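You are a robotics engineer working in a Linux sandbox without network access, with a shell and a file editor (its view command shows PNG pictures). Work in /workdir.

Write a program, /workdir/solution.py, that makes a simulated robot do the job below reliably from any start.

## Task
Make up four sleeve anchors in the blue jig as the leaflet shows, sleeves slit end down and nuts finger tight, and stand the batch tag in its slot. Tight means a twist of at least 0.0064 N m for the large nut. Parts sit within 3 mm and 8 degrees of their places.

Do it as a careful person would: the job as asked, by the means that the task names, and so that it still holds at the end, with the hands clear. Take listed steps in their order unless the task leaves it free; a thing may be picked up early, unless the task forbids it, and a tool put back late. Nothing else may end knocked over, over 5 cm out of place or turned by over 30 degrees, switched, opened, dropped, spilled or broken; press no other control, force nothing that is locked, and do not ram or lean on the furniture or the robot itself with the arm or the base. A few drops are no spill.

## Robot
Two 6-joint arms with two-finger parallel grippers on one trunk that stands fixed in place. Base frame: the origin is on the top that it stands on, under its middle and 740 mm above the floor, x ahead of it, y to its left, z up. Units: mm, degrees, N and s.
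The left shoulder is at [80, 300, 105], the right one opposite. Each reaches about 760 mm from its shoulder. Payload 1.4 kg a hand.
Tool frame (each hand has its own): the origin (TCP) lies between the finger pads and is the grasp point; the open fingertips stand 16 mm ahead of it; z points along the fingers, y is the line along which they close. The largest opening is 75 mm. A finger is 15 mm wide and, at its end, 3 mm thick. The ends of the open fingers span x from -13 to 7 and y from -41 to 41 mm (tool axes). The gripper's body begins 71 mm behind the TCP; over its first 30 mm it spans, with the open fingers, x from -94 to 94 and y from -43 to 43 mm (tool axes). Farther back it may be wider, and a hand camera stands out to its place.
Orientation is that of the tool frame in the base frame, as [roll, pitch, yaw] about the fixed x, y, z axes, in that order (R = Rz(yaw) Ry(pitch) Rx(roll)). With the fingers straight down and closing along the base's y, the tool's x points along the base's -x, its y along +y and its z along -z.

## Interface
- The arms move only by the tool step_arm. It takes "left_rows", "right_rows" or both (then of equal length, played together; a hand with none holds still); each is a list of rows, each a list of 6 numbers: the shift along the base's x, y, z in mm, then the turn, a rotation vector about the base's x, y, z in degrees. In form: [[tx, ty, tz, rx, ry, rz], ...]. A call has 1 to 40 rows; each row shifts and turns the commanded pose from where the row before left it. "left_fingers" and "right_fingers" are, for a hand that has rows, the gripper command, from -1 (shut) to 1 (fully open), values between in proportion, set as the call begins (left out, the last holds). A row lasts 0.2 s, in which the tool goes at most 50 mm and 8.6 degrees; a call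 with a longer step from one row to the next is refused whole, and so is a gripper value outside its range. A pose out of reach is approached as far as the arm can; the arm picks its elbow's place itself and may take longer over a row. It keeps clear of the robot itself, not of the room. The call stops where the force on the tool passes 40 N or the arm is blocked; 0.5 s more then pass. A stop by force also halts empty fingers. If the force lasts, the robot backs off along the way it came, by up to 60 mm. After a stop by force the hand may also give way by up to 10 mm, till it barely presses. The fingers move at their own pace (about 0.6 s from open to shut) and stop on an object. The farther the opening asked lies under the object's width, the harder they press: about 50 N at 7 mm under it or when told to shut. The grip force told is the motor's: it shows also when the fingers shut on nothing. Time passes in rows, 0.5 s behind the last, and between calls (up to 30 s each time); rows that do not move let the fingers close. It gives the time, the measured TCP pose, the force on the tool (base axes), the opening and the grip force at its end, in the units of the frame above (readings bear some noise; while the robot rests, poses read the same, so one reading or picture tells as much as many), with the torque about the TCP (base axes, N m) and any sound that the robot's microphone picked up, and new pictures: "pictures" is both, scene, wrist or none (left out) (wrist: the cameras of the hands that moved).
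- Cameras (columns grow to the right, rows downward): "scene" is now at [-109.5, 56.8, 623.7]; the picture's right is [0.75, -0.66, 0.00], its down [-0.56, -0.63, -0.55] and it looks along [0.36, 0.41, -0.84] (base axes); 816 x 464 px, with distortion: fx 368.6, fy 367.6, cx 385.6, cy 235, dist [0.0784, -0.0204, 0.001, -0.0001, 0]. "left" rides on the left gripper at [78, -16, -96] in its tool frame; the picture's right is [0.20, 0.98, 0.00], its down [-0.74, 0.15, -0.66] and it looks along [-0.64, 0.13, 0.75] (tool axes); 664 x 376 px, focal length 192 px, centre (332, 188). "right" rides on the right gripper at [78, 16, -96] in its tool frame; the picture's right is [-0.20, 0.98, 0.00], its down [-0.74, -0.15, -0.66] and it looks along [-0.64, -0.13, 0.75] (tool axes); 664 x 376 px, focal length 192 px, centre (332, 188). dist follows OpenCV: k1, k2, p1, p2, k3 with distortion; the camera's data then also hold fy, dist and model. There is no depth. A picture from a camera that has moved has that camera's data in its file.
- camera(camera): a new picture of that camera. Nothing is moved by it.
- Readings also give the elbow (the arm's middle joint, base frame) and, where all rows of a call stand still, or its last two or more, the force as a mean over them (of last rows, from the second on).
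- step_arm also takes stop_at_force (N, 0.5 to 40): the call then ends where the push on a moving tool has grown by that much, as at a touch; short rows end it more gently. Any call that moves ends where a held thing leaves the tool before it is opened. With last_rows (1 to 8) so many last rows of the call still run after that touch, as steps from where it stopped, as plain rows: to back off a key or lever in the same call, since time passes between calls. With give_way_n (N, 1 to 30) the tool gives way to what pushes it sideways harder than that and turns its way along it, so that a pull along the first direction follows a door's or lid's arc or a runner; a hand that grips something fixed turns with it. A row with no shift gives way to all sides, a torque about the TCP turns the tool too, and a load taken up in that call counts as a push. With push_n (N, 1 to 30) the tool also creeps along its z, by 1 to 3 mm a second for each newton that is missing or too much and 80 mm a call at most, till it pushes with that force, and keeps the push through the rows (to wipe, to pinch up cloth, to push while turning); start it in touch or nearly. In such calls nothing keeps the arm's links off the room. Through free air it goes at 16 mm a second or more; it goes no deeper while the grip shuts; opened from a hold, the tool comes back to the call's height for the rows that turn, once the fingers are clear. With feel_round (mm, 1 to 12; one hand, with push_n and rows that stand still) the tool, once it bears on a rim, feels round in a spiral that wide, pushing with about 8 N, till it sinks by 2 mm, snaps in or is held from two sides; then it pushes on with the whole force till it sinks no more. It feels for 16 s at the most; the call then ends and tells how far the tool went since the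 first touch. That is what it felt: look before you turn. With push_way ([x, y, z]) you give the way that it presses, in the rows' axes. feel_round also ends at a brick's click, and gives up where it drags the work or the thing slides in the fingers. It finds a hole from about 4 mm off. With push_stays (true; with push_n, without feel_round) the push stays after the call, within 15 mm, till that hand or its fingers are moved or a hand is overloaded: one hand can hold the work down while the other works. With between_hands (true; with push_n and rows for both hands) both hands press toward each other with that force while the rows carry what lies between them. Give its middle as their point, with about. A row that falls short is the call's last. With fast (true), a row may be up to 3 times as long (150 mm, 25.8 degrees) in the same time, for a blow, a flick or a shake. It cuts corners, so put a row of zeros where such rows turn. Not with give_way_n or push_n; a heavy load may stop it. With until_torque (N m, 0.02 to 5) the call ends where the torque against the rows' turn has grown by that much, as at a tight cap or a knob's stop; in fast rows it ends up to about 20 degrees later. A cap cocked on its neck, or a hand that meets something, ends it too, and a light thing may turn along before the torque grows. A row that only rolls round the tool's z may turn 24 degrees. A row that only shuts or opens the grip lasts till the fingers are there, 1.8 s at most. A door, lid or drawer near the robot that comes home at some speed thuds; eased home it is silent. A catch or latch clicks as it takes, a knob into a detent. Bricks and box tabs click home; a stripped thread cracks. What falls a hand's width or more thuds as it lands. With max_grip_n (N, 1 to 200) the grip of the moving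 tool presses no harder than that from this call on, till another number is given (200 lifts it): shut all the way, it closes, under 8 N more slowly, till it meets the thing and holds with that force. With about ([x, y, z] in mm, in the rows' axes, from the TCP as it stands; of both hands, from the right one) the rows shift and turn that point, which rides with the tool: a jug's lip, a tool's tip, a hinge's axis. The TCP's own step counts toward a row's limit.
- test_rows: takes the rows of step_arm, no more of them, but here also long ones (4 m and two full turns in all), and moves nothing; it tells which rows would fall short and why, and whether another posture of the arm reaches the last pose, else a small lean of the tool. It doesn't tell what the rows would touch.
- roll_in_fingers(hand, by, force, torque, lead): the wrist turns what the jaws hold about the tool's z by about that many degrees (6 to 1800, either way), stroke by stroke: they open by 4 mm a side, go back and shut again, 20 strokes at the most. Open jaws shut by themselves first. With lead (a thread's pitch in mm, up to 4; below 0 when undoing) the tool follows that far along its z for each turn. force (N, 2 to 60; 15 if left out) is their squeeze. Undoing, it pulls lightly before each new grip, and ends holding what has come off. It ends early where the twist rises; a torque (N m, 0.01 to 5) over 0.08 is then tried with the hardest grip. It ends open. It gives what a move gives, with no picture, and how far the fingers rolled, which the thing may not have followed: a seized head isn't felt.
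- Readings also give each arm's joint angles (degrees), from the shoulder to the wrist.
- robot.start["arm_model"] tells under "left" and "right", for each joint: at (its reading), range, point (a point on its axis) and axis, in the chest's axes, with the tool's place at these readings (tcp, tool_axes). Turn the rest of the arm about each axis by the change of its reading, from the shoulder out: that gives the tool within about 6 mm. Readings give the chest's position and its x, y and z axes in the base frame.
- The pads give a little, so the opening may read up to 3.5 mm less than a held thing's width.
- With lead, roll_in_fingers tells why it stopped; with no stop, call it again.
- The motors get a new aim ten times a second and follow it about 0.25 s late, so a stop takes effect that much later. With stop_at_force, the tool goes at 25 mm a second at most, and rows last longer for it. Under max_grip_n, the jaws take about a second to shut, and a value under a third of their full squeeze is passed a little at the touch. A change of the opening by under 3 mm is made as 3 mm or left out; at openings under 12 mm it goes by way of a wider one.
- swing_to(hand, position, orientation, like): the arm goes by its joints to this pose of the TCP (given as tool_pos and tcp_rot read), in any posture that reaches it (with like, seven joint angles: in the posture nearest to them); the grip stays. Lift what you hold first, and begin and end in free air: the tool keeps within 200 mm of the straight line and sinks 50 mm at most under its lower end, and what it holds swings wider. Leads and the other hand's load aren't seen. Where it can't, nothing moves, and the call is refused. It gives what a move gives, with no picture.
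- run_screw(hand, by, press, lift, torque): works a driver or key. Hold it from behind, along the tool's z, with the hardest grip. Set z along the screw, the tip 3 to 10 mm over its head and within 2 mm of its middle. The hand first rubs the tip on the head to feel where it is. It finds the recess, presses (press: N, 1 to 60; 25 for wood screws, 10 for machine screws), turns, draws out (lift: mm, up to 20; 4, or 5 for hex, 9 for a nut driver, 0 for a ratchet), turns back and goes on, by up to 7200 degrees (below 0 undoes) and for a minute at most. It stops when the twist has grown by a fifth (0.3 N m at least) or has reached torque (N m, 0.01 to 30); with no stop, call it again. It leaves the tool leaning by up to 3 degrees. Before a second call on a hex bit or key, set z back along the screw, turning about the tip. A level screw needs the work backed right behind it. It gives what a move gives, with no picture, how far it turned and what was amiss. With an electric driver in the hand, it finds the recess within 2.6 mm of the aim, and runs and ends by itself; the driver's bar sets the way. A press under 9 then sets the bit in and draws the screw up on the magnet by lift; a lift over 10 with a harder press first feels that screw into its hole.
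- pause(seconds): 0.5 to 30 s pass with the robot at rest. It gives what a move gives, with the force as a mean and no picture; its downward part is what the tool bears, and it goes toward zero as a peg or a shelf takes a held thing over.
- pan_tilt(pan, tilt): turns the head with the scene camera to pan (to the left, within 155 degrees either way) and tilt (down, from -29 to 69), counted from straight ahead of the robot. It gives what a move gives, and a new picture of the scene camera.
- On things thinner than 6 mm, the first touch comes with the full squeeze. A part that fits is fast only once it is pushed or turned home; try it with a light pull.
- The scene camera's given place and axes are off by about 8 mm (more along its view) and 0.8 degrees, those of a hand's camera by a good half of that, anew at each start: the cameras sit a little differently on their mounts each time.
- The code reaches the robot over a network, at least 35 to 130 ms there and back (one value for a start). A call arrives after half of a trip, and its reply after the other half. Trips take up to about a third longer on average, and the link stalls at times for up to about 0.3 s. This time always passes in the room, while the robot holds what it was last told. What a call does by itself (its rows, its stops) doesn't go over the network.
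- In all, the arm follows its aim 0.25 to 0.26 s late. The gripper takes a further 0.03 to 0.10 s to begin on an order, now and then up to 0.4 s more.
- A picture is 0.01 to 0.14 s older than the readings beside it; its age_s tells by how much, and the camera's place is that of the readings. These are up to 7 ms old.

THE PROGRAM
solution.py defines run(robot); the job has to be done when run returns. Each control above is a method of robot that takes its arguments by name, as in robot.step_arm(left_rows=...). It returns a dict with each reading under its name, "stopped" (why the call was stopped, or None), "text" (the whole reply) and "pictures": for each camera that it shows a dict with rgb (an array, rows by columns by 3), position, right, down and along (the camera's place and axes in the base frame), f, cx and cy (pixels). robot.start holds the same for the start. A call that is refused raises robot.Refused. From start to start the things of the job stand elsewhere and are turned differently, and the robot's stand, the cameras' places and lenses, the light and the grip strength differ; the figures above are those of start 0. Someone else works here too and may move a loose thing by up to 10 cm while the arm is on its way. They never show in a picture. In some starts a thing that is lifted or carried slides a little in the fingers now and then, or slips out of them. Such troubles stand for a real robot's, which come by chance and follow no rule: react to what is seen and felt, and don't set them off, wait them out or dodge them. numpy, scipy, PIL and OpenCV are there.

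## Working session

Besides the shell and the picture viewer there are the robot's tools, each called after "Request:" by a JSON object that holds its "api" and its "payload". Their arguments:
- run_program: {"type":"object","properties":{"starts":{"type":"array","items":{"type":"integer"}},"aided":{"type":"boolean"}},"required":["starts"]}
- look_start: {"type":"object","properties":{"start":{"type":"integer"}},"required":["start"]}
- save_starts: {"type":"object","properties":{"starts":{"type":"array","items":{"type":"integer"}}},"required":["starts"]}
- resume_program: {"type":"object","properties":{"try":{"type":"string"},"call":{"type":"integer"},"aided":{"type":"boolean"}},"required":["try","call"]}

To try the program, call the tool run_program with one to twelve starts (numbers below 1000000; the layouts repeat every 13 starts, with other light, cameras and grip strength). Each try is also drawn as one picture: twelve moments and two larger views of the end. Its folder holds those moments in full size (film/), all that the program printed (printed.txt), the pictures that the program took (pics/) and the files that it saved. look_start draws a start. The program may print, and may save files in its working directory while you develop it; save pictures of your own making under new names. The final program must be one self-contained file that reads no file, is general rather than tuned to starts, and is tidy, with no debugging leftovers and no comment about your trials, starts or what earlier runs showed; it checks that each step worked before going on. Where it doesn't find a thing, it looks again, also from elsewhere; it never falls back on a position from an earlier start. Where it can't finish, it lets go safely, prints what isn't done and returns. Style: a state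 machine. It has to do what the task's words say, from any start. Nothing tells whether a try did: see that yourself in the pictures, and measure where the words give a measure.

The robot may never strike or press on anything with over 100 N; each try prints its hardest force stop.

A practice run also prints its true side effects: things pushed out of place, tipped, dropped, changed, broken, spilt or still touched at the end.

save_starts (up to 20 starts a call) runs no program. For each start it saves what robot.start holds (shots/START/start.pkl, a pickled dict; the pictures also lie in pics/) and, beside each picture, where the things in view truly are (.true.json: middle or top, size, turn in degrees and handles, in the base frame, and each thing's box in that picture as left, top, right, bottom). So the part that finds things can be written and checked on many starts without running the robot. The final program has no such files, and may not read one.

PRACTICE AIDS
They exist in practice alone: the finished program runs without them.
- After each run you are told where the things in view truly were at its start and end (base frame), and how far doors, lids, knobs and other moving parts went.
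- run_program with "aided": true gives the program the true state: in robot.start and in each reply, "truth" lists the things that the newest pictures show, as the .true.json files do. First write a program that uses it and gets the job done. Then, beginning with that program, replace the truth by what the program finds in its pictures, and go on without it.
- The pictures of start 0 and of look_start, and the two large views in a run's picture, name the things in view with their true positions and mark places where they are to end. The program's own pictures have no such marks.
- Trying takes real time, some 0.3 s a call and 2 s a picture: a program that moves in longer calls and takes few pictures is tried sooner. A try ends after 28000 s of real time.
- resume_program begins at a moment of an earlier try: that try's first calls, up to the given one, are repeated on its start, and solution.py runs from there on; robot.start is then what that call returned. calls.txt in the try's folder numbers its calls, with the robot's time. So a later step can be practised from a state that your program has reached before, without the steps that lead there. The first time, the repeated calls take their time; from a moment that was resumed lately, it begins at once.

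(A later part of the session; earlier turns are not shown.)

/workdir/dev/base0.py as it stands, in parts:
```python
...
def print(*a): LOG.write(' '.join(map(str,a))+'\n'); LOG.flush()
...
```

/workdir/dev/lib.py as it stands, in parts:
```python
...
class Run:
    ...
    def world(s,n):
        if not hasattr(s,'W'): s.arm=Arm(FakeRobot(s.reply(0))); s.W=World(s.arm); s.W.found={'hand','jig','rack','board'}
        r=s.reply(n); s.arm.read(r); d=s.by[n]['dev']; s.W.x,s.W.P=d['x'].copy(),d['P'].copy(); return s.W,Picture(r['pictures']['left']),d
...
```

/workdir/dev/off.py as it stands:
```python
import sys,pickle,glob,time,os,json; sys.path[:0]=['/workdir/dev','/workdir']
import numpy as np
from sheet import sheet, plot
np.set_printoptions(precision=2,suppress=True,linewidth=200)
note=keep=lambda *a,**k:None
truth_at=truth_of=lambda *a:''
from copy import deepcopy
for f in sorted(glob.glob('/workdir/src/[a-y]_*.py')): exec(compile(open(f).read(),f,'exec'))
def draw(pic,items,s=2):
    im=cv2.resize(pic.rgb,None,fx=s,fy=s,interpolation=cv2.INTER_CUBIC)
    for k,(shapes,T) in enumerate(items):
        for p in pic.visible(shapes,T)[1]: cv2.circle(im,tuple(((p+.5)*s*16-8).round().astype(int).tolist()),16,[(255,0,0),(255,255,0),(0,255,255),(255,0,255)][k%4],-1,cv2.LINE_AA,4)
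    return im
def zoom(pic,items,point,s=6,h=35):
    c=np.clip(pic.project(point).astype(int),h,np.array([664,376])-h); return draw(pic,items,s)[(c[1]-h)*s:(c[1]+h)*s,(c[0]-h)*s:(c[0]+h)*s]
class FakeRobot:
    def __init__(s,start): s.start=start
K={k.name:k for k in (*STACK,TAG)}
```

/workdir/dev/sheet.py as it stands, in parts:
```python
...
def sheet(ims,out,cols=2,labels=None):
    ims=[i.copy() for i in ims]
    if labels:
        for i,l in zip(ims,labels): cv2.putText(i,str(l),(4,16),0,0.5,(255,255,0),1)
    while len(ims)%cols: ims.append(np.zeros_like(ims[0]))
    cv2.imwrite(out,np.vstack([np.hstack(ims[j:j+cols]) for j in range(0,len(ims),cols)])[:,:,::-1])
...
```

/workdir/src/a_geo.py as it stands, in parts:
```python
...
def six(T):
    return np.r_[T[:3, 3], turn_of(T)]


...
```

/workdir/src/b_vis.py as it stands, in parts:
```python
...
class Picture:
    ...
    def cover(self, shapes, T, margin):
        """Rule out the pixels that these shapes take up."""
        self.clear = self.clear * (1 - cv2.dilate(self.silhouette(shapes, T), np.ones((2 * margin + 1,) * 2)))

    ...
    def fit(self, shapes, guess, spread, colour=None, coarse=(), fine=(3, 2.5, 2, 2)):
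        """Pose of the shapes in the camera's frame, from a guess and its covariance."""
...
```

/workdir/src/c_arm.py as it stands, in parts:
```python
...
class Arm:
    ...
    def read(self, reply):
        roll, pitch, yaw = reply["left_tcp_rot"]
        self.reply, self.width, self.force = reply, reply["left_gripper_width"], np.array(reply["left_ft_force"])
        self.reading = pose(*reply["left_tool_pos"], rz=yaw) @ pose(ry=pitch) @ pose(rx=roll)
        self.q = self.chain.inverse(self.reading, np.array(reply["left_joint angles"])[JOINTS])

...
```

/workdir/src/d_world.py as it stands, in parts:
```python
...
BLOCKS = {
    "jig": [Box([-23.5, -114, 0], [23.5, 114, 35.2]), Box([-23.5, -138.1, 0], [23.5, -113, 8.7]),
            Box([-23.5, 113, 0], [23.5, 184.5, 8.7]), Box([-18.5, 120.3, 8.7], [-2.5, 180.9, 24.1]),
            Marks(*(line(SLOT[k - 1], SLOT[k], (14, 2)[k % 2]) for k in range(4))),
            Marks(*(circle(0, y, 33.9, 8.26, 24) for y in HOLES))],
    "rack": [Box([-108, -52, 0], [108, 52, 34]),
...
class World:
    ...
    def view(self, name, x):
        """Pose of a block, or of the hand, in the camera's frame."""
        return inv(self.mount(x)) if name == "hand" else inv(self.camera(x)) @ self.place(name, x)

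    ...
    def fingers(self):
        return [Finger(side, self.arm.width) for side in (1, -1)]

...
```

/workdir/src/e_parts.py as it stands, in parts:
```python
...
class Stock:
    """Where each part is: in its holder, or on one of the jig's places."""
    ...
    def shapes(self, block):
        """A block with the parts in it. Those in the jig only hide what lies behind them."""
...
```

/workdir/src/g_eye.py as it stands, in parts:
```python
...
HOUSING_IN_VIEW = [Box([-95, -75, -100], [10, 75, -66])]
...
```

Request:
{"api": "run_program", "payload": {"starts": [3,4,5,6,7,8], "aided": true}}

```text
start 3: the program ran to its end; ended at 121 s after 45 calls; force stops 0; side effects: none; picture: runs/019_start3/film.png
truly, at the start (base frame, mm): long anchor bolt middle [270.0, 123.0, 58.0], turned 84.0 degrees; long slit sleeve middle [264.0, 64.0, 46.0], turned 94.0 degrees; large washer middle [295.0, 560.0, 24.0], turned 87.0 degrees; long anchor bolt middle [215.0, 129.0, 58.0], turned 84.0 degrees; long slit sleeve middle [208.0, 69.0, 46.0], turned 59.0 degrees; large washer middle [239.0, 563.0, 24.0], turned 87.0 degrees; long anchor bolt middle [159.0, 135.0, 58.0], turned 84.0 degrees; long slit sleeve middle [153.0, 75.0, 46.0], turned 119.0 degrees; large washer middle [183.0, 566.0, 24.0], turned 87.0 degrees; long anchor bolt middle [103.0, 141.0, 58.0], turned 84.0 degrees; long slit sleeve middle [97.0, 81.0, 46.0], turned 84.0 degrees; large washer middle [127.0, 568.0, 24.0], turned 87.0 degrees; batch tag middle [70.0, 599.0, 42.0], turned 87.0 degrees; large nut middle [297.0, 616.0, 19.0], turned 87.0 degrees; large nut middle [241.0, 619.0, 19.0], turned 100.0 degrees; large nut middle [185.0, 622.0, 19.0], turned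 113.0 degrees
truly, at the end (base frame, mm): long anchor bolt middle [270.0, 123.0, 58.0], turned 84.0 degrees; long slit sleeve middle [264.0, 64.0, 46.0], turned 94.0 degrees; large washer middle [295.0, 560.0, 24.0], turned 87.0 degrees; long anchor bolt middle [215.0, 129.0, 58.0], turned 84.0 degrees; long slit sleeve middle [208.0, 69.0, 46.0], turned 59.0 degrees; large washer middle [239.0, 563.0, 24.0], turned 87.0 degrees; long anchor bolt middle [159.0, 135.0, 58.0], turned 84.0 degrees; long slit sleeve middle [153.0, 75.0, 46.0], turned 119.0 degrees; large washer middle [183.0, 566.0, 24.0], turned 87.0 degrees; long anchor bolt middle [103.0, 141.0, 58.0], turned 84.0 degrees; long slit sleeve middle [97.0, 81.0, 46.0], turned 84.0 degrees; large washer middle [127.0, 568.0, 24.0], turned 87.0 degrees; batch tag middle [70.0, 599.0, 42.0], turned 87.0 degrees; large nut middle [297.0, 616.0, 19.0], turned 87.0 degrees; large nut middle [185.0, 622.0, 19.0], turned 113.0 degrees; large nut middle [129.0, 624.0, 19.0], turned 126.0 degrees
Stopping: the bolt could not be fitted.
Not done: the bolt at 28 mm along the jig.
Not done: the bolt at -28 mm along the jig.
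Not done: the bolt at 84 mm along the jig.
Not done: the bolt at -84 mm along the jig.
Not done: the sleeve at 28 mm along the jig.
Not done: the sleeve at -28 mm along the jig.
Not done: the sleeve at 84 mm along the jig.
Not done: the sleeve at -84 mm along the jig.
Not done: the washer at 28 mm along the jig.
Not done: the washer at -28 mm along the jig.
Not done: the washer at 84 mm along the jig.
Not done: the washer at -84 mm along the jig.
Not done: the nut at 28 mm along the jig.
Not done: the nut at -28 mm along the jig.
Not done: the nut at 84 mm along the jig.
Not done: the nut at -84 mm along the jig.
Not done: the tag at 151 mm along the jig.

start 4: the program ran to its end; ended at 248 s after 132 calls; force stops 0; side effects: none; picture: runs/019_start4/film.png
truly, at the start (base frame, mm): long anchor bolt middle [317.0, -90.0, 58.0], turned 81.0 degrees; long slit sleeve middle [308.0, -149.0, 46.0], turned 91.0 degrees; large washer middle [293.0, 465.0, 24.0], turned 89.0 degrees; long anchor bolt middle [262.0, -81.0, 58.0], turned 81.0 degrees; long slit sleeve middle [252.0, -140.0, 46.0], turned 56.0 degrees; large washer middle [237.0, 467.0, 24.0], turned 89.0 degrees; long anchor bolt middle [207.0, -71.0, 58.0], turned 81.0 degrees; long slit sleeve middle [197.0, -131.0, 46.0], turned 116.0 degrees; large washer middle [181.0, 468.0, 24.0], turned 89.0 degrees; long anchor bolt middle [152.0, -62.0, 58.0], turned 81.0 degrees; long slit sleeve middle [142.0, -122.0, 46.0], turned 81.0 degrees; large washer middle [125.0, 469.0, 24.0], turned 89.0 degrees; batch tag middle [68.0, 499.0, 42.0], turned 89.0 degrees; large nut middle [294.0, 521.0, 19.0], turned 89.0 degrees; large nut middle [238.0, 523.0, 19.0], turned 102.0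 degrees; large nut middle [182.0, 524.0, 19.0], turned 115.0 degrees
truly, at the end (base frame, mm): long anchor bolt middle [165.0, 76.0, 58.0], turned 113.0 degrees; long slit sleeve middle [308.0, -149.0, 46.0], turned 91.0 degrees; large washer middle [293.0, 465.0, 24.0], turned 89.0 degrees; long anchor bolt middle [165.0, 244.0, 58.0], turned 155.0 degrees; long slit sleeve middle [252.0, -140.0, 46.0], turned 56.0 degrees; long anchor bolt middle [165.0, 132.0, 58.0], turned 127.0 degrees; long slit sleeve middle [197.0, -131.0, 46.0], turned 116.0 degrees; long anchor bolt middle [164.0, 188.0, 58.0], turned 149.0 degrees; long slit sleeve middle [85.0, -182.0, 8.0], turned -126.0 degrees; large washer middle [125.0, 469.0, 24.0], turned 89.0 degrees; batch tag middle [68.0, 499.0, 42.0], turned 89.0 degrees; large nut middle [294.0, 521.0, 19.0], turned 89.0 degrees; large nut middle [182.0, 524.0, 19.0], turned 115.0 degrees; large nut middle [126.0, 525.0, 19.0], turned 128.0 degrees; drilled bolt holder middle [229.0, -105.0, 17.0], turned 81.0 degrees; red box middle [165.0, -430.0, 21.0], turned -176.0 degrees
Stopping: the sleeve was dropped.
Not done: the sleeve at 28 mm along the jig.
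Not done: the sleeve at -28 mm along the jig.
Not done: the sleeve at 84 mm along the jig.
Not done: the sleeve at -84 mm along the jig.
Not done: the washer at 28 mm along the jig.
Not done: the washer at -28 mm along the jig.
Not done: the washer at 84 mm along the jig.
Not done: the washer at -84 mm along the jig.
Not done: the nut at 28 mm along the jig.
Not done: the nut at -28 mm along the jig.
Not done: the nut at 84 mm along the jig.
Not done: the nut at -84 mm along the jig.
Not done: the tag at 151 mm along the jig.

start 5: the program ran to its end; ended at 811 s after 498 calls; force stops 0; side effects: none; picture: runs/019_start5/film.png
truly, at the start (base frame, mm): long anchor bolt middle [358.0, 35.0, 58.0], turned 96.0 degrees; long slit sleeve middle [364.0, -25.0, 46.0], turned 106.0 degrees; large washer middle [253.0, 547.0, 24.0], turned 101.0 degrees; long anchor bolt middle [302.0, 29.0, 58.0], turned 96.0 degrees; long slit sleeve middle [308.0, -30.0, 46.0], turned 71.0 degrees; large washer middle [198.0, 536.0, 24.0], turned 101.0 degrees; long anchor bolt middle [246.0, 24.0, 58.0], turned 96.0 degrees; long slit sleeve middle [252.0, -36.0, 46.0], turned 131.0 degrees; large washer middle [143.0, 526.0, 24.0], turned 101.0 degrees; long anchor bolt middle [191.0, 18.0, 58.0], turned 96.0 degrees; long slit sleeve middle [197.0, -42.0, 46.0], turned 96.0 degrees; large washer middle [88.0, 515.0, 24.0], turned 101.0 degrees; batch tag middle [26.0, 531.0, 42.0], turned 101.0 degrees; large nut middle [242.0, 602.0, 19.0], turned 101.0 degrees; large nut middle [187.0, 591.0, 19.0], turned 114.0 degrees; large nut middle [132.0, 580.0, 19.0], turned 127.0 degrees
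truly, at the end (base frame, mm): long slit sleeve middle [215.0, 226.0, 57.0], turned 175.0 degrees; large washer middle [215.0, 226.0, 96.0], turned 26.0 degrees; long anchor bolt middle [215.0, 394.0, 58.0], turned 128.0 degrees; long slit sleeve middle [215.0, 394.0, 57.0], turned 109.0 degrees; large washer middle [215.0, 394.0, 96.0], turned 72.0 degrees; long slit sleeve middle [215.0, 282.0, 57.0], turned -120.0 degrees; large washer middle [215.0, 282.0, 96.0], turned 63.0 degrees; long anchor bolt middle [215.0, 338.0, 58.0], turned 131.0 degrees; long slit sleeve middle [215.0, 338.0, 57.0], turned 135.0 degrees; large washer middle [216.0, 338.0, 96.0], turned 33.0 degrees; large nut middle [215.0, 226.0, 112.0], turned -85.0 degrees; large nut middle [215.0, 394.0, 112.0], turned -28.0 degrees; large nut middle [215.0, 282.0, 112.0], turned -66.0 degrees; large nut middle [215.0, 338.0, 112.0], turned -46.0 degrees; red box middle [215.0, -280.0, 21.0], turned -176.0 degrees; counter tray right front ear middle [307.0, -474.0, 2.0], turned to 0.0 degrees (shut 90.0, open 0.0)
truly, parts that move: counter tray right front ear turns from 90 (shut) to 0 (open) degrees: 0 at the start, 0 to 0 on the way, 0 at the end

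start 6: the program ran to its end; ended at 537 s after 305 calls; force stops 0; side effects: none; picture: runs/019_start6/film.png
truly, at the start (base frame, mm): long anchor bolt middle [287.0, -99.0, 58.0], turned 72.0 degrees; long slit sleeve middle [269.0, -157.0, 46.0], turned 82.0 degrees; long anchor bolt middle [234.0, -82.0, 58.0], turned 72.0 degrees; long slit sleeve middle [215.0, -139.0, 46.0], turned 47.0 degrees; long anchor bolt middle [180.0, -65.0, 58.0], turned 72.0 degrees; long slit sleeve middle [162.0, -122.0, 46.0], turned 107.0 degrees; large washer middle [140.0, 453.0, 24.0], turned 85.0 degrees; long anchor bolt middle [127.0, -48.0, 58.0], turned 72.0 degrees; long slit sleeve middle [109.0, -105.0, 46.0], turned 72.0 degrees; large washer middle [84.0, 458.0, 24.0], turned 85.0 degrees; batch tag middle [29.0, 491.0, 42.0], turned 85.0 degrees; large nut middle [201.0, 503.0, 19.0], turned 98.0 degrees; large nut middle [145.0, 508.0, 19.0], turned 111.0 degrees; large nut middle [89.0, 514.0, 19.0], turned 124.0 degrees; red box middle [215.0, -380.0, 21.0], turned -176.0 degrees; drilled bolt holder middle [198.0, -102.0, 17.0], turned 72.0 degrees
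truly, at the end (base frame, mm): long anchor bolt middle [215.0, 126.0, 58.0], turned 127.0 degrees; long slit sleeve middle [214.0, 126.0, 57.0], turned 142.0 degrees; long anchor bolt middle [215.0, 294.0, 58.0], turned 178.0 degrees; long slit sleeve middle [215.0, 294.0, 57.0], turned 158.0 degrees; long anchor bolt middle [215.0, 182.0, 58.0], turned 150.0 degrees; long slit sleeve middle [215.0, 182.0, 57.0], turned -171.0 degrees; large washer middle [140.0, 453.0, 24.0], turned 85.0 degrees; long anchor bolt middle [215.0, 238.0, 58.0], turned 167.0 degrees; long slit sleeve middle [215.0, 238.0, 57.0], turned 176.0 degrees; large washer middle [84.0, 458.0, 24.0], turned 85.0 degrees; batch tag middle [29.0, 491.0, 42.0], turned 85.0 degrees; large nut middle [145.0, 508.0, 19.0], turned 111.0 degrees; large nut middle [89.0, 514.0, 19.0], turned 124.0 degrees; red box middle [215.0, -380.0, 21.0], turned -176.0 degrees; drilled bolt holder middle [198.0, -102.0, 17.0], turned 72.0 degrees; counter tray right inner wall middle [215.0, -506.0, 2.0], turned to 0.0 degrees (shut 90.0, open 0.0)
truly, parts that move: counter tray right inner wall turns from 90 (shut) to 0 (open) degrees: 0 at the start, 0 to 0 on the way, 0 at the end
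Stopping: the washer could not be fitted.
Not done: the washer at 28 mm along the jig.
Not done: the washer at -28 mm along the jig.
Not done: the washer at 84 mm along the jig.
Not done: the washer at -84 mm along the jig.
Not done: the nut at 28 mm along the jig.
Not done: the nut at -28 mm along the jig.
Not done: the nut at 84 mm along the jig.
Not done: the nut at -84 mm along the jig.
Not done: the tag at 151 mm along the jig.

start 7: the program ran to its end; ended at 819 s after 503 calls; force stops 0; side effects: none; picture: runs/019_start7/film.png
truly, at the start (base frame, mm): long anchor bolt middle [289.0, 32.0, 58.0], turned 87.0 degrees; long slit sleeve middle [286.0, -28.0, 46.0], turned 97.0 degrees; large washer middle [284.0, 590.0, 24.0], turned 111.0 degrees; long anchor bolt middle [233.0, 35.0, 58.0], turned 87.0 degrees; long slit sleeve middle [231.0, -25.0, 46.0], turned 62.0 degrees; large washer middle [231.0, 570.0, 24.0], turned 111.0 degrees; long anchor bolt middle [177.0, 37.0, 58.0], turned 87.0 degrees; long slit sleeve middle [175.0, -23.0, 46.0], turned 122.0 degrees; large washer middle [179.0, 549.0, 24.0], turned 111.0 degrees; long anchor bolt middle [121.0, 40.0, 58.0], turned 87.0 degrees; long slit sleeve middle [119.0, -20.0, 46.0], turned 87.0 degrees; large washer middle [127.0, 529.0, 24.0], turned 111.0 degrees; batch tag middle [63.0, 534.0, 42.0], turned 111.0 degrees; large nut middle [263.0, 642.0, 19.0], turned 111.0 degrees; large nut middle [211.0, 622.0, 19.0], turned 124.0 degrees; large nut middle [159.0, 602.0, 19.0], turned 137.0 degrees
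truly, at the end (base frame, mm): long anchor bolt middle [215.0, 226.0, 58.0], turned 152.0 degrees; long slit sleeve middle [215.0, 226.0, 57.0], turned 168.0 degrees; large washer middle [215.0, 225.0, 96.0], turned 42.0 degrees; long anchor bolt middle [215.0, 394.0, 58.0], turned 126.0 degrees; long slit sleeve middle [215.0, 394.0, 57.0], turned 108.0 degrees; large washer middle [215.0, 394.0, 96.0], turned 86.0 degrees; long slit sleeve middle [215.0, 282.0, 57.0], turned -132.0 degrees; large washer middle [216.0, 282.0, 96.0], turned 45.0 degrees; long anchor bolt middle [215.0, 338.0, 58.0], turned 130.0 degrees; long slit sleeve middle [215.0, 338.0, 57.0], turned 133.0 degrees; large washer middle [215.0, 338.0, 96.0], turned 54.0 degrees; large nut middle [215.0, 226.0, 112.0], turned -84.0 degrees; large nut middle [215.0, 394.0, 112.0], turned 29.0 degrees; large nut middle [215.0, 282.0, 112.0], turned -7.0 degrees; large nut middle [215.0, 338.0, 112.0], turned 12.0 degrees; red box middle [215.0, -280.0, 21.0], turned -176.0 degrees

start 8: the program ran to its end; ended at 152 s after 52 calls; force stops 0; side effects: none; picture: runs/019_start8/film.png
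truly, at the start (base frame, mm): long anchor bolt middle [323.0, 21.0, 58.0], turned 123.0 degrees; long slit sleeve middle [356.0, -29.0, 46.0], turned 133.0 degrees; large washer middle [195.0, 462.0, 24.0], turned 58.0 degrees; long anchor bolt middle [276.0, -10.0, 58.0], turned 123.0 degrees; long slit sleeve middle [309.0, -60.0, 46.0], turned 98.0 degrees; large washer middle [147.0, 491.0, 24.0], turned 58.0 degrees; long anchor bolt middle [230.0, -41.0, 58.0], turned 123.0 degrees; long slit sleeve middle [263.0, -91.0, 46.0], turned 158.0 degrees; large washer middle [99.0, 521.0, 24.0], turned 58.0 degrees; long anchor bolt middle [183.0, -71.0, 58.0], turned 123.0 degrees; long slit sleeve middle [216.0, -122.0, 46.0], turned 123.0 degrees; large washer middle [52.0, 550.0, 24.0], turned 58.0 degrees; batch tag middle [17.0, 604.0, 42.0], turned 58.0 degrees; large nut middle [224.0, 509.0, 19.0], turned 58.0 degrees; large nut middle [177.0, 539.0, 19.0], turned 71.0 degrees; large nut middle [129.0, 568.0, 19.0], turned 84.0 degrees
truly, at the end (base frame, mm): long anchor bolt middle [323.0, 21.0, 58.0], turned 123.0 degrees; long slit sleeve middle [356.0, -29.0, 46.0], turned 133.0 degrees; long anchor bolt middle [276.0, -10.0, 58.0], turned 123.0 degrees; long slit sleeve middle [309.0, -60.0, 46.0], turned 98.0 degrees; large washer middle [147.0, 491.0, 24.0], turned 58.0 degrees; long anchor bolt middle [230.0, -41.0, 58.0], turned 123.0 degrees; long slit sleeve middle [263.0, -91.0, 46.0], turned 158.0 degrees; large washer middle [99.0, 521.0, 24.0], turned 58.0 degrees; long anchor bolt middle [183.0, -71.0, 58.0], turned 123.0 degrees; long slit sleeve middle [216.0, -122.0, 46.0], turned 123.0 degrees; large washer middle [52.0, 550.0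, 24.0], turned 58.0 degrees; batch tag middle [17.0, 604.0, 42.0], turned 58.0 degrees; large nut middle [177.0, 539.0, 19.0], turned 71.0 degrees; large nut middle [129.0, 568.0, 19.0], turned 84.0 degrees; large nut middle [81.0, 598.0, 19.0], turned 97.0 degrees; red box middle [215.0, -380.0, 21.0], turned -176.0 degrees
Stopping: the bolt could not be fitted.
Not done: the bolt at 28 mm along the jig.
Not done: the bolt at -28 mm along the jig.
Not done: the bolt at 84 mm along the jig.
Not done: the bolt at -84 mm along the jig.
Not done: the sleeve at 28 mm along the jig.
Not done: the sleeve at -28 mm along the jig.
Not done: the sleeve at 84 mm along the jig.
Not done: the sleeve at -84 mm along the jig.
Not done: the washer at 28 mm along the jig.
Not done: the washer at -28 mm along the jig.
Not done: the washer at 84 mm along the jig.
Not done: the washer at -84 mm along the jig.
Not done: the nut at 28 mm along the jig.
Not done: the nut at -28 mm along the jig.
Not done: the nut at 84 mm along the jig.
Not done: the nut at -84 mm along the jig.
Not done: the tag at 151 mm along the jig.
```

```bash
cd /workdir; N=5 dev/sum.sh runs/019_start{4,5,6,7}; for s in 3 8; do echo "== $s"; grep -v "^      \. " runs/019_start$s/dev.txt | head -44 | cut -c1-200; done
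```

```text
== runs/019_start4
  [6] seek: h94 shift [0.12 0.07 0.02]
  [7] seek: h95 shift [ 0.04 -0.04  0.01]
DROPPED time: 238.7
LOST sleeve (0, 28) t 238.70
   gauge min {'bolt': 0.69} jig [56, 57, 58] holder [49, 50, 53]
   inspect {'bolt': ['0.80:0.9', '0.73:2.4', '0.70:1.1', '0.69:2.4']}
   seat {'bolt': [-0.1, 0.9, 0.4, 0.7]}
   twist []
== runs/019_start5
  [6] seek: h97 shift [0. 0. 0.]
  [7] seek: h97 shift [ 0.01 -0.    0.01]
   slide nut     gauge 0.62/41 11 [ 0.06  0.03 -3.39  0.02 -0.07 -0.03] other 0.60/41 10 [ 0.15  0.04 -3.59  0.02 -0.16 -0.05] ('TRUTH', [-3.8, -1.8, 0.2], 1)
   slide tag     gauge 0.62/33 9 [-0.14 -0.12  0.97 -0.2   0.06 -0.01] other 0.69/28 10 [ 0.05  0.09 -5.85  0.03 -0.11 -0.  ] ('TRUTH', [-2.3, -1.8, -0.7], 0)
   gauge min {'bolt': 0.61, 'sleeve': 0.75, 'washer': 0.75, 'nut': 0.54, 'tag': 0.65} jig [46, 53, 54] holder [61, 63, 64]
   inspect {'bolt': ['0.69:2.4', '0.82:1.1', '0.82:2.3', '0.85:2.4'], 'sleeve': ['0.68:0.9', '0.64:2.4', '0.73:1.0', '0.83:1.1'], 'washer': ['0.75:-0.3', '0.80:1.0', '0.79:0.9', '0.74:1.0'], 'nut': ['0.61:11.6', '0.63:11.4', '0.60:11.7', '0.54:11.4'], 'tag': ["0.83:-1.9 -0.01  -0.33  -1.86  -0.03   0.62 -89.75 ('TRUTH', [205.0, 460.0, 36.0], 90.0, 0)"]}
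   seat {'bolt': [0.1, 0.1, 0.3, 0.3], 'sleeve': [1.3, 0.3, 1.1, 0.1], 'washer': [-0.2, 0.1, 0.0, 0.1], 'tag': [-1.1]}
   twist []
== runs/019_start6
  [6] seek: h88 shift [ 0.01  0.02 -0.04]
  [7] seek: h97 shift [-0.04  0.   -0.01]
  [8] seek: h78 shift [0. 0. 0.]
  [9] seek: h95 shift [ 0.01  0.   -0.01]
STOPPED out of reach
   gauge min {'bolt': 0.68, 'sleeve': 0.67} jig [57, 60, 62] holder [53, 53, 56]
   inspect {'bolt': ['0.84:1.2', '0.84:2.4', '0.69:2.3', '0.87:2.3'], 'sleeve': ['0.65:1.1', '0.69:2.4', '0.59:1.0', '0.68:1.0']}
   seat {'bolt': [0.8, 0.8, 1.1, 1.0], 'sleeve': [0.8, 1.7, 1.0, -0.0]}
   twist []
== runs/019_start7
  [6] seek: h78 shift [0.08 0.06 0.01]
  [7] seek: h92 shift [ 0.06 -0.07 -0.03]
RECOVER washer (0, -84) t 553.90
RECOVER washer (0, -84) t 565.60
   slide tag     gauge 0.56/42 9 [-0.05 -0.17  0.08 -0.19 -0.01 -0.  ] other 0.64/41 12 [ 0.22  0.15 -9.9   0.13 -0.2   0.  ] ('TRUTH', [-11.1, -0.5, -0.8], 0)
   gauge min {'bolt': 0.53, 'sleeve': 0.69, 'washer': 0.53, 'nut': 0.5, 'tag': 0.63} jig [41, 44, 44] holder [49, 50, 51]
   inspect {'bolt': ['0.62:2.4', '0.68:1.0', '0.85:2.5', '0.85:1.0'], 'sleeve': ['0.56:4.0', '0.52:3.9', '0.61:2.5', '0.68:1.1'], 'washer': ['0.67:2.5', '0.65:-0.5', '0.70:1.0', '0.50:-0.5'], 'nut': ['0.60:12.9', '0.53:11.5', '0.58:11.4', '0.53:11.7'], 'tag': ["0.83:-1.9  0.01   0.26  -1.88  -0.92  -0.07 -89.97 ('TRUTH', [205.0, 461.0, 36.0], 90.0, 0)"]}
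   seat {'bolt': [1.4, 0.9, 1.1, 0.8], 'sleeve': [1.3, 1.0, 1.1, 0.0], 'washer': [1.0, 0.7, 0.7, -1.1], 'tag': [-0.9]}
   twist []
== 3
SURVEY None None t 0.00
    travel legs 1 gap 99.00
    travel legs 1 gap 99.00
  [2] survey: h96 shift [-0. -0.  0.]
    find jig None (np.float64(0.66), 431) [216.71 308.09   0.26]
    travel legs 1 gap 98.80
  [3] survey: h83 jig 43/253 shift [ 0.04 -0.89 -0.7 ]
    travel legs 1 gap 98.68
  [4] survey: h93 jig 67/355 shift [-0.73  2.78 -0.3 ]
    travel legs 1 gap 99.00
  [5] survey: h82 jig 69/331 shift [4.63 1.54 1.82]
    travel legs 1 gap 99.00
  [6] seek: h96 shift [ 0.04  0.03 -0.04]
    find board None (np.float64(0.71), 318) [196.34 590.19 358.55]
    travel legs 1 gap 99.00
  [7] seek: h96 shift [ 0.01 -0.06 -0.04]
    find rack None (np.float64(0.61), 466) [193.62 109.85 355.16]
CHOOSE None None t 27.10
APPROACH bolt (0, 28) t 27.10
    travel legs 1 gap 42.25
  [8] bolt watch: h95 shift [ 0.   -0.03 -0.03]
    find rack (np.float64(0.6), 714) None [193.62 109.85 355.16]
    grip lean 20 turn 0 r 161.63 gap 11.94
    travel legs 1 gap 16.31
  [9] bolt above: h96 rack 64/712 shift [ 0.67 -2.84  1.39]
TAKE bolt (0, 28) t 32.80
STOPPED out of reach
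RECOVER bolt (0, 28) t 34.90
RETRY bolt (0, 28) t 36.60
CHOOSE bolt (0, 28) t 36.60
APPROACH bolt (0, 28) t 36.60
    travel legs 1 gap 17.79
  [12] bolt watch: h96 shift [-0.01 -0.01 -0.01]
    find rack (np.float64(0.58), 721) None [196.94 107.22 354.75]
    grip lean 20 turn 0 r 164.59 gap 11.72
    travel legs 1 gap 16.33
  [13] bolt above: h95 rack 63/721 shift [-0.01 -0.01  0.19]
TAKE bolt (0, 28) t 42.60
STOPPED out of reach
RECOVER bolt (0, 28) t 44.60
RETRY bolt (0, 28) t 46.40
CHOOSE bolt (0, 28) t 46.40
APPROACH bolt (0, 28) t 46.40
    travel legs 1 gap 18.97
== 8
SURVEY None None t 0.00
    travel legs 1 gap 99.00
    travel legs 1 gap 99.00
  [2] survey: h95 shift [ 0.  0. -0.]
    find jig None (np.float64(0.42), 385) [210.61 199.92   0.36]
    travel legs 1 gap 98.80
  [3] survey: h92 jig 29/341 shift [0.03 0.01 0.03]
    travel legs 1 gap 98.68
  [4] survey: h96 jig 46/260 shift [1.04 1.33 0.13]
    travel legs 1 gap 99.00
  [5] survey: h86 jig 63/181 shift [-0.72  8.01  0.52]
    travel legs 1 gap 99.00
  [6] seek: h97 shift [ 0.02  0.01 -0.03]
    find board None (np.float64(0.73), 159) [115.75 550.   326.17]
    travel legs 1 gap 99.00
  [7] seek: h97 shift [0.01 0.02 0.  ]
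    find rack None None [-0. -0. -0.]
    travel legs 1 gap 99.00
  [8] seek: h94 shift [-0.    0.01  0.  ]
    find rack None None [-0. -0. -0.]
    travel legs 1 gap 99.00
  [9] seek: h88 shift [-0.01  0.01  0.01]
    find rack None (np.float64(0.45), 632) [256.29 -71.    33.11]
CHOOSE None None t 33.90
APPROACH bolt (0, 28) t 33.90
    travel legs 1 gap 71.78
  [10] bolt watch: h90 shift [-0.01 -0.    0.01]
    find rack (np.float64(0.29), 555) None [256.28 -71.    33.11]
    travel legs 1 gap 90.14
  [11] seek: h91 shift [-0.01  0.02 -0.  ]
    find rack (np.float64(0.33), 556) None [256.29 -70.97  33.11]
    travel legs 1 gap 99.00
  [12] seek: h97 shift [-0.01  0.   -0.  ]
    find rack (np.float64(0.29), 737) None [256.3  -70.95  33.12]
    travel legs 1 gap 99.00
  [13] seek: h86 shift [ 0.01  0.02 -0.01]
    find rack (np.float64(0.45), 702) None [256.31 -70.93  33.12]
    grip lean 20 turn 0 r 384.81 gap 15.92
    travel legs 1 gap 16.11
  [14] bolt above: h96 rack 17/739 shift [-0.01  0.02 -0.  ]
RETRY bolt (0, 28) t 48.40
CHOOSE bolt (0, 28) t 48.40
APPROACH bolt (0, 28) t 48.40
    travel legs 1 gap 24.63
```

```bash
cd /workdir; awk '/APPROACH sleeve/{c++} c>=1' runs/019_start4/dev.txt | cut -c1-260 | head -60; echo; awk '/APPROACH washer/{c++} c>=1' runs/019_start6/dev.txt | cut -c1-260 | head -24
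```

```text
APPROACH sleeve (0, 28) t 220.10
    travel legs 1 gap 17.92
      . 122 [177.14  12.63 166.49] F [-1.1  1.7 -1.9] w 30.40  
  [122] sleeve watch: h92 shift [ 0.01  0.   -0.  ]
    find rack (np.float64(0.56), 393) None [ 222.94 -103.6   351.68]
    grip lean 20 turn 0 r 428.04 gap 11.25
    travel legs 1 gap 14.41
      . 123 [ 132.87 -120.67  116.51] F [-0.3  5.1 -1.3] w 30.40  
  [123] sleeve above: h91 rack 55/497 shift [0.4  0.27 0.13]
TAKE sleeve (0, 28) t 228.00
      . 124 [ 135.17 -123.22   58.62] F [-0.5 -0.1  2.1] w 30.40  
      . 125 [ 133.55 -121.54   54.72] F [0.8 1.4 0.3] w 30.40  
      . 126 [ 133.55 -121.54   54.71] F [ 0.  -0.6  0.1] w 30.40  
  [126] sleeve around: h91 rack 53/476 shift [0.14 0.04 0.05]
      . 127 [ 133.09 -121.95   53.41] F [ 0.6 -1.5  1.9] w 14.80  
LIFT sleeve (0, 28) t 235.30
      . 128 [ 133.84 -121.4    77.66] F [ 0.2  0.6 -2.1] w 14.80  
      . 129 [ 134.34 -121.76  172.18] F [-0.8  1.6 -1.5] w 0.00 stopped in row 6 (left hand): the held thing left the tool; the commanded pose is now the measured one 
DROPPED time: 238.7
left_tool_pos: [132.8, -132.3, 178.6]
left_tcp_rot: [-177.0, 23.1, 102.4]
left_ft_force: [-0.8, 1.6, -1.5]
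left_wrist_torque: [-0.01, -0.05, 0.04]
left_gripper_width: 0.0
left_finger_force: 38.1
left_joint angles: [79.4, 28.1, 0.0, 57.5, 71.2, 87.8, 1.7]
left_elbow: [86.9, 158.0, 338.0]
right_tool_pos: [396.1, -295.7, 115.0]
right_tcp_rot: [179.7, -1.1, -179.9]
right_ft_force: [0.7, 0.0, -0.4]
right_wrist_torque: [-0.03, 0.01, -0.02]
right_gripper_width: 75.0
right_finger_force: 0.1
right_joint angles: [0.5, 25.3, 0.0, 76.1, 79.7, 89.7, 0.4]
right_elbow: [193.0, -299.1, 343.9]
left joints allow a turn about the tool's z of: [120.0, -120.0]
chest position: [0.1, 0.0, 105.0]
chest axes: [[1.0, 0.0, 0.0], [0.0, 1.0, 0.0], [0.0, 0.0, 1.0]]
head pan, tilt: [24.3, 56.7]
stopped in row 6 (left hand): the held thing left the tool; the commanded pose is now the measured one
LOST sleeve (0, 28) t 238.70
      . 130 [ 134.33 -121.75  172.47] F [0.1 0.  0.2] w 38.00  
  [130] lost: h83 shift [0.01 0.01 0.  ]
[{'name': 'long anchor bolt', 'centre': [165.0, 76.0, 58.0], 'size': [16.0, 16.0, 100.0], 'yaw': 113.0, 'tilt': 0, 'foot_top_z': [8.0, 108.0]}, {'name': 'long slit sleeve', 'centre': [308.0, -149.0, 46.0], 'size': [16.0, 16.0, 76.0], 'yaw': 91.0, 'tilt': 0, 'f
FINISH sleeve (0, 28) t 241.60
      . 131 [ 134.08 -121.8   172.4 ] F [-0.4  0.  -0.1] w 38.00  
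    travel legs 1 gap 75.10
      . 132 [349.41 301.82 184.79] F [ 2.9 -0.6  2. ] w 38.00  
  [132] end: h91 jig 0/0 shift [-0.    0.01 -0.  ]

APPROACH washer (0, 28) t 438.40
    travel legs 1 gap 18.48
      . 268 [148.01 477.73 166.8 ] F [-0.6 -1.4 -1.5] w 37.10  
  [268] washer watch: h94 shift [-0.    0.01 -0.  ]
    find board (np.float64(0.69), 291) None [150.43 483.49 355.51]
    grip lean 8 turn 0 r 164.18 gap 14.62
    travel legs 1 gap 15.09
      . 269 [ 87.74 466.55  60.47] F [1.4 3.4 4.7] w 37.10  
  [269] washer above: h94 board 65/290 shift [ 0.09 -0.17  0.08]
TAKE washer (0, 28) t 448.70
      . 270 [ 87.61 466.48  60.29] F [1.9 4.8 6.1] w 37.10  ["left hand out of reach, approached as far as the arm can: row 1 (row 1: the arm would meet the robot's body; short by 7.0 mm and 1.0 degrees)"]
STOPPED out of reach
RECOVER washer (0, 28) t 449.50
      . 271 [ 87.52 463.76 135.33] F [-0.2 -1.5 -3. ] w 37.10  
RETRY washer (0, 28) t 452.50
CHOOSE washer (0, 28) t 452.50
APPROACH washer (0, 28) t 452.50
    travel legs 1 gap 68.49
      . 272 [145.99 478.13 159.03] F [-1.1 -1.7 -1. ] w 37.10  
  [272] washer watch: h95 shift [-0.  0. -0.]
    find board (np.float64(0.68), 307) None [149.99 485.41 355.43]
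    grip lean 8 turn 0 r 164.45 gap 14.63
    travel legs 1 gap 15.09
      . 273 [ 87.23 467.47  61.33] F [1.7 3.3 5.2] w 37.10  
```

```bash
cd /workdir; grep "reach" runs/019_start3/dev.txt | head -2 | cut -c1-300; python3 - <<'E'
exec(open('/workdir/dev/lib.py').read())
R=Run('019_start8'); ims=[]
for n in [3,5,7,10,13,14]:
    W,pic,d=R.world(n); b='jig' if n<6 else 'rack'
    ims.append(draw(pic,[(Stock().shapes(b),W.view(b,W.x))] if n!=7 else [],2)[0:500,200:1100])
sheet(ims,'/workdir/tmp/a.png',2)
E
```

```text
      . 10 [116.11 144.85 108.97] F [ 0.7 -0.4  1. ] w 30.00  ["left hand out of reach, approached as far as the arm can: row 5 (row 5: the arm would meet the robot's body; short by 6.0 mm and 0.0 degrees)"]
STOPPED out of reach
```

View /workdir/tmp/a.png

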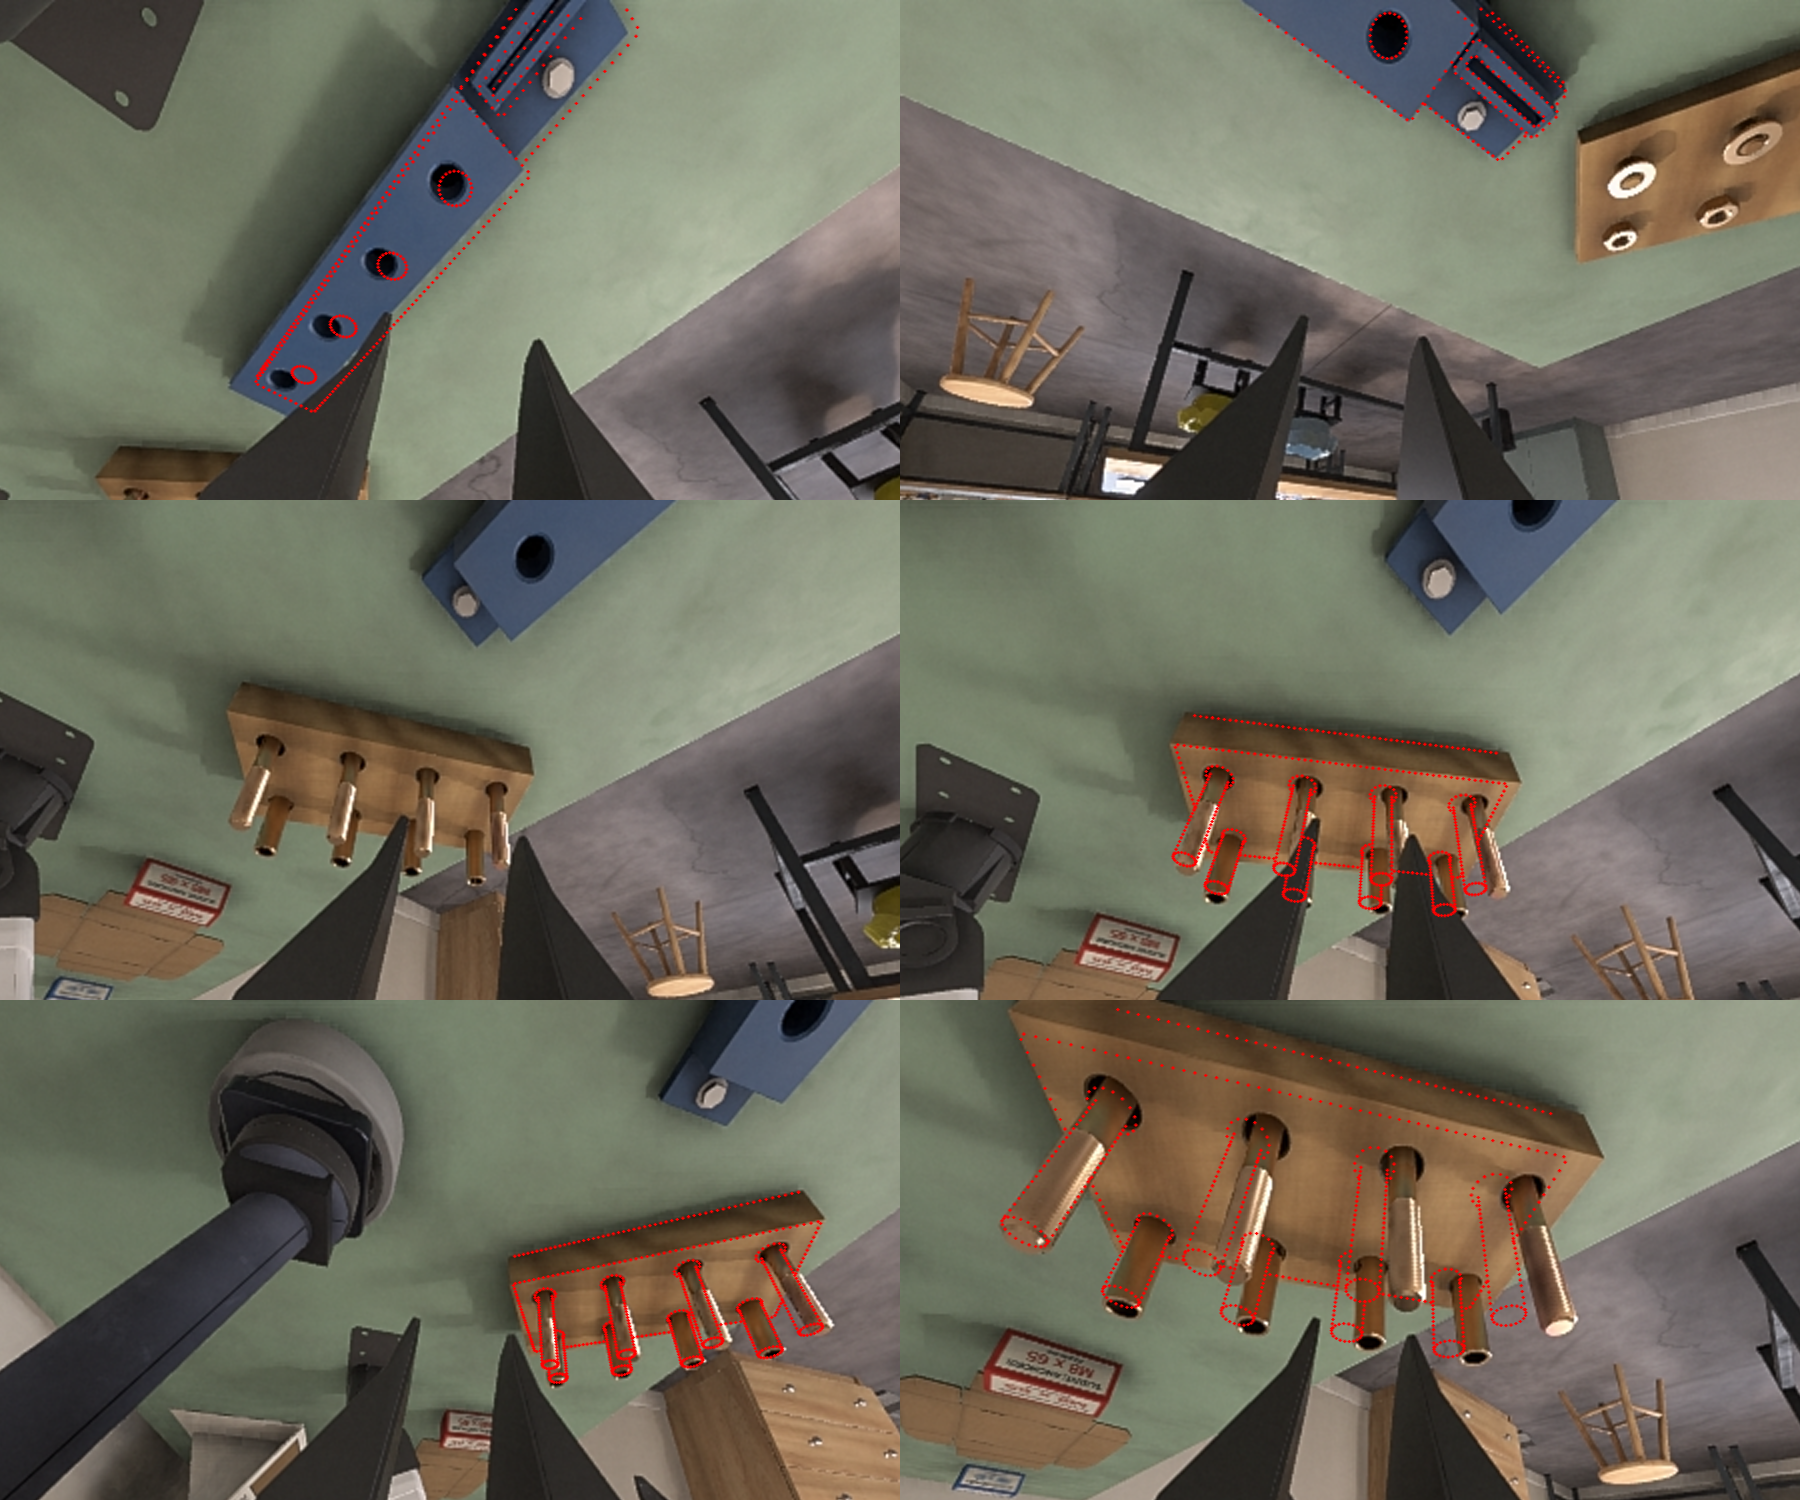

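```bash
cd /workdir; cat > dev/t24.py <<'E'
exec(open('/workdir/dev/lib.py').read())
ims=[]
for name in ('019_start8','019_start3'):
    R=Run(name)
    for n in (2,3,4,5):
        W,pic,d=R.world(n); pic.cover(W.fingers()+HOUSING_IN_VIEW,W.view('hand',W.x),3)
        print(name,n,W.x[:17],W.x[23:26])
        T=W.view('jig',W.x)
        f=pic.fit(BLOCKS['jig'],T,np.diag([15,15,15,5,5,5])**2.,'blue',(24,16,10,6,4)); print('   free',f.score,f.count,six(inv(T)@f.pose))
        if name[-1]=='8': ims.append(draw(pic,[(BLOCKS['jig'],T),(BLOCKS['jig'],f.pose)],2)[0:500,200:1100])
sheet(ims,'/workdir/tmp/a.png',2)
E
python3 dev/t24.py
```

```text
019_start8 2 [ 5.29 -1.04  0.09  0.61 -0.05  1.68 -1.97  0.08 -0.01  0.   -1.33  1.45 -1.21  1.92  0.09 -0.06 -0.09] [210.61 199.92   0.36]
   free 0.4261849873905025 386 [ 0.62  0.14 -1.08  0.56 -0.47  0.21]
019_start8 3 [ 5.29 -1.04  0.09  0.6  -0.05  1.68 -1.96  0.08 -0.01  0.   -1.34  1.47 -1.21  1.94  0.11 -0.07 -0.1 ] [210.61 199.92   0.36]
   free 0.6711707244635402 348 [-9.64 -1.24  8.76 -3.37  1.74 -2.08]
019_start8 4 [ 5.31 -1.32  0.17  0.62 -0.16  1.55 -1.67  0.24  0.18 -0.   -1.57  1.37 -1.01  1.93  0.22 -0.02 -0.08] [211.09 201.85   0.28]
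   free 0.6958068257191623 257 [-3.74 -3.69 12.99 -4.11  0.45 -1.33]
019_start8 5 [ 3.68 -2.61  0.38  0.18 -0.37  1.87 -0.41  0.27  0.1   0.04 -2.39  1.33 -1.    1.9   0.21  0.   -0.06] [209.99 208.89   0.19]
   free 0.775201845373798 179 [-5.24 -2.51 10.17 -3.13  0.41 -1.74]
019_start3 2 [ -1.58   0.67  -0.32  -0.87  -0.53  -1.01   0.94   0.02   0.01  -0.01   0.38   0.08  -2.48 -12.33  -0.06   0.07   0.08] [216.71 308.09   0.26]
   free 0.6597122187157406 431 [-0.07  0.01  0.04 -0.03  0.1  -0.01]
019_start3 3 [ -1.95   0.86   0.1   -1.47  -0.43  -0.96   0.61  -0.32   0.08  -0.     0.41   0.19  -2.54 -12.54  -0.14   0.05   0.12] [216.83 306.87  -0.28]
   free 0.6950400442750114 247 [ 0.77  5.26 -1.23  0.01 -0.77 -0.05]
019_start3 4 [ -1.97   0.47   0.2   -1.67  -0.26  -0.9    1.01   0.02  -0.54   0.21   0.04   0.2   -2.89 -12.47  -0.29   0.03   0.09] [216.8  308.22   0.17]
   free 0.6799464779436295 355 [-0.18 -0.06  0.14  0.03  0.31  0.03]
019_start3 5 [  0.1    0.11  -0.23  -0.52  -0.26  -1.97   1.62   0.93  -0.15   0.1   -0.35   0.16  -2.49 -12.67  -0.13   0.06   0.11] [220.94 311.04   0.98]
   free 0.7008644113325952 333 [ 0.37  0.52 -0.83 -0.11 -0.06 -0.06]
```

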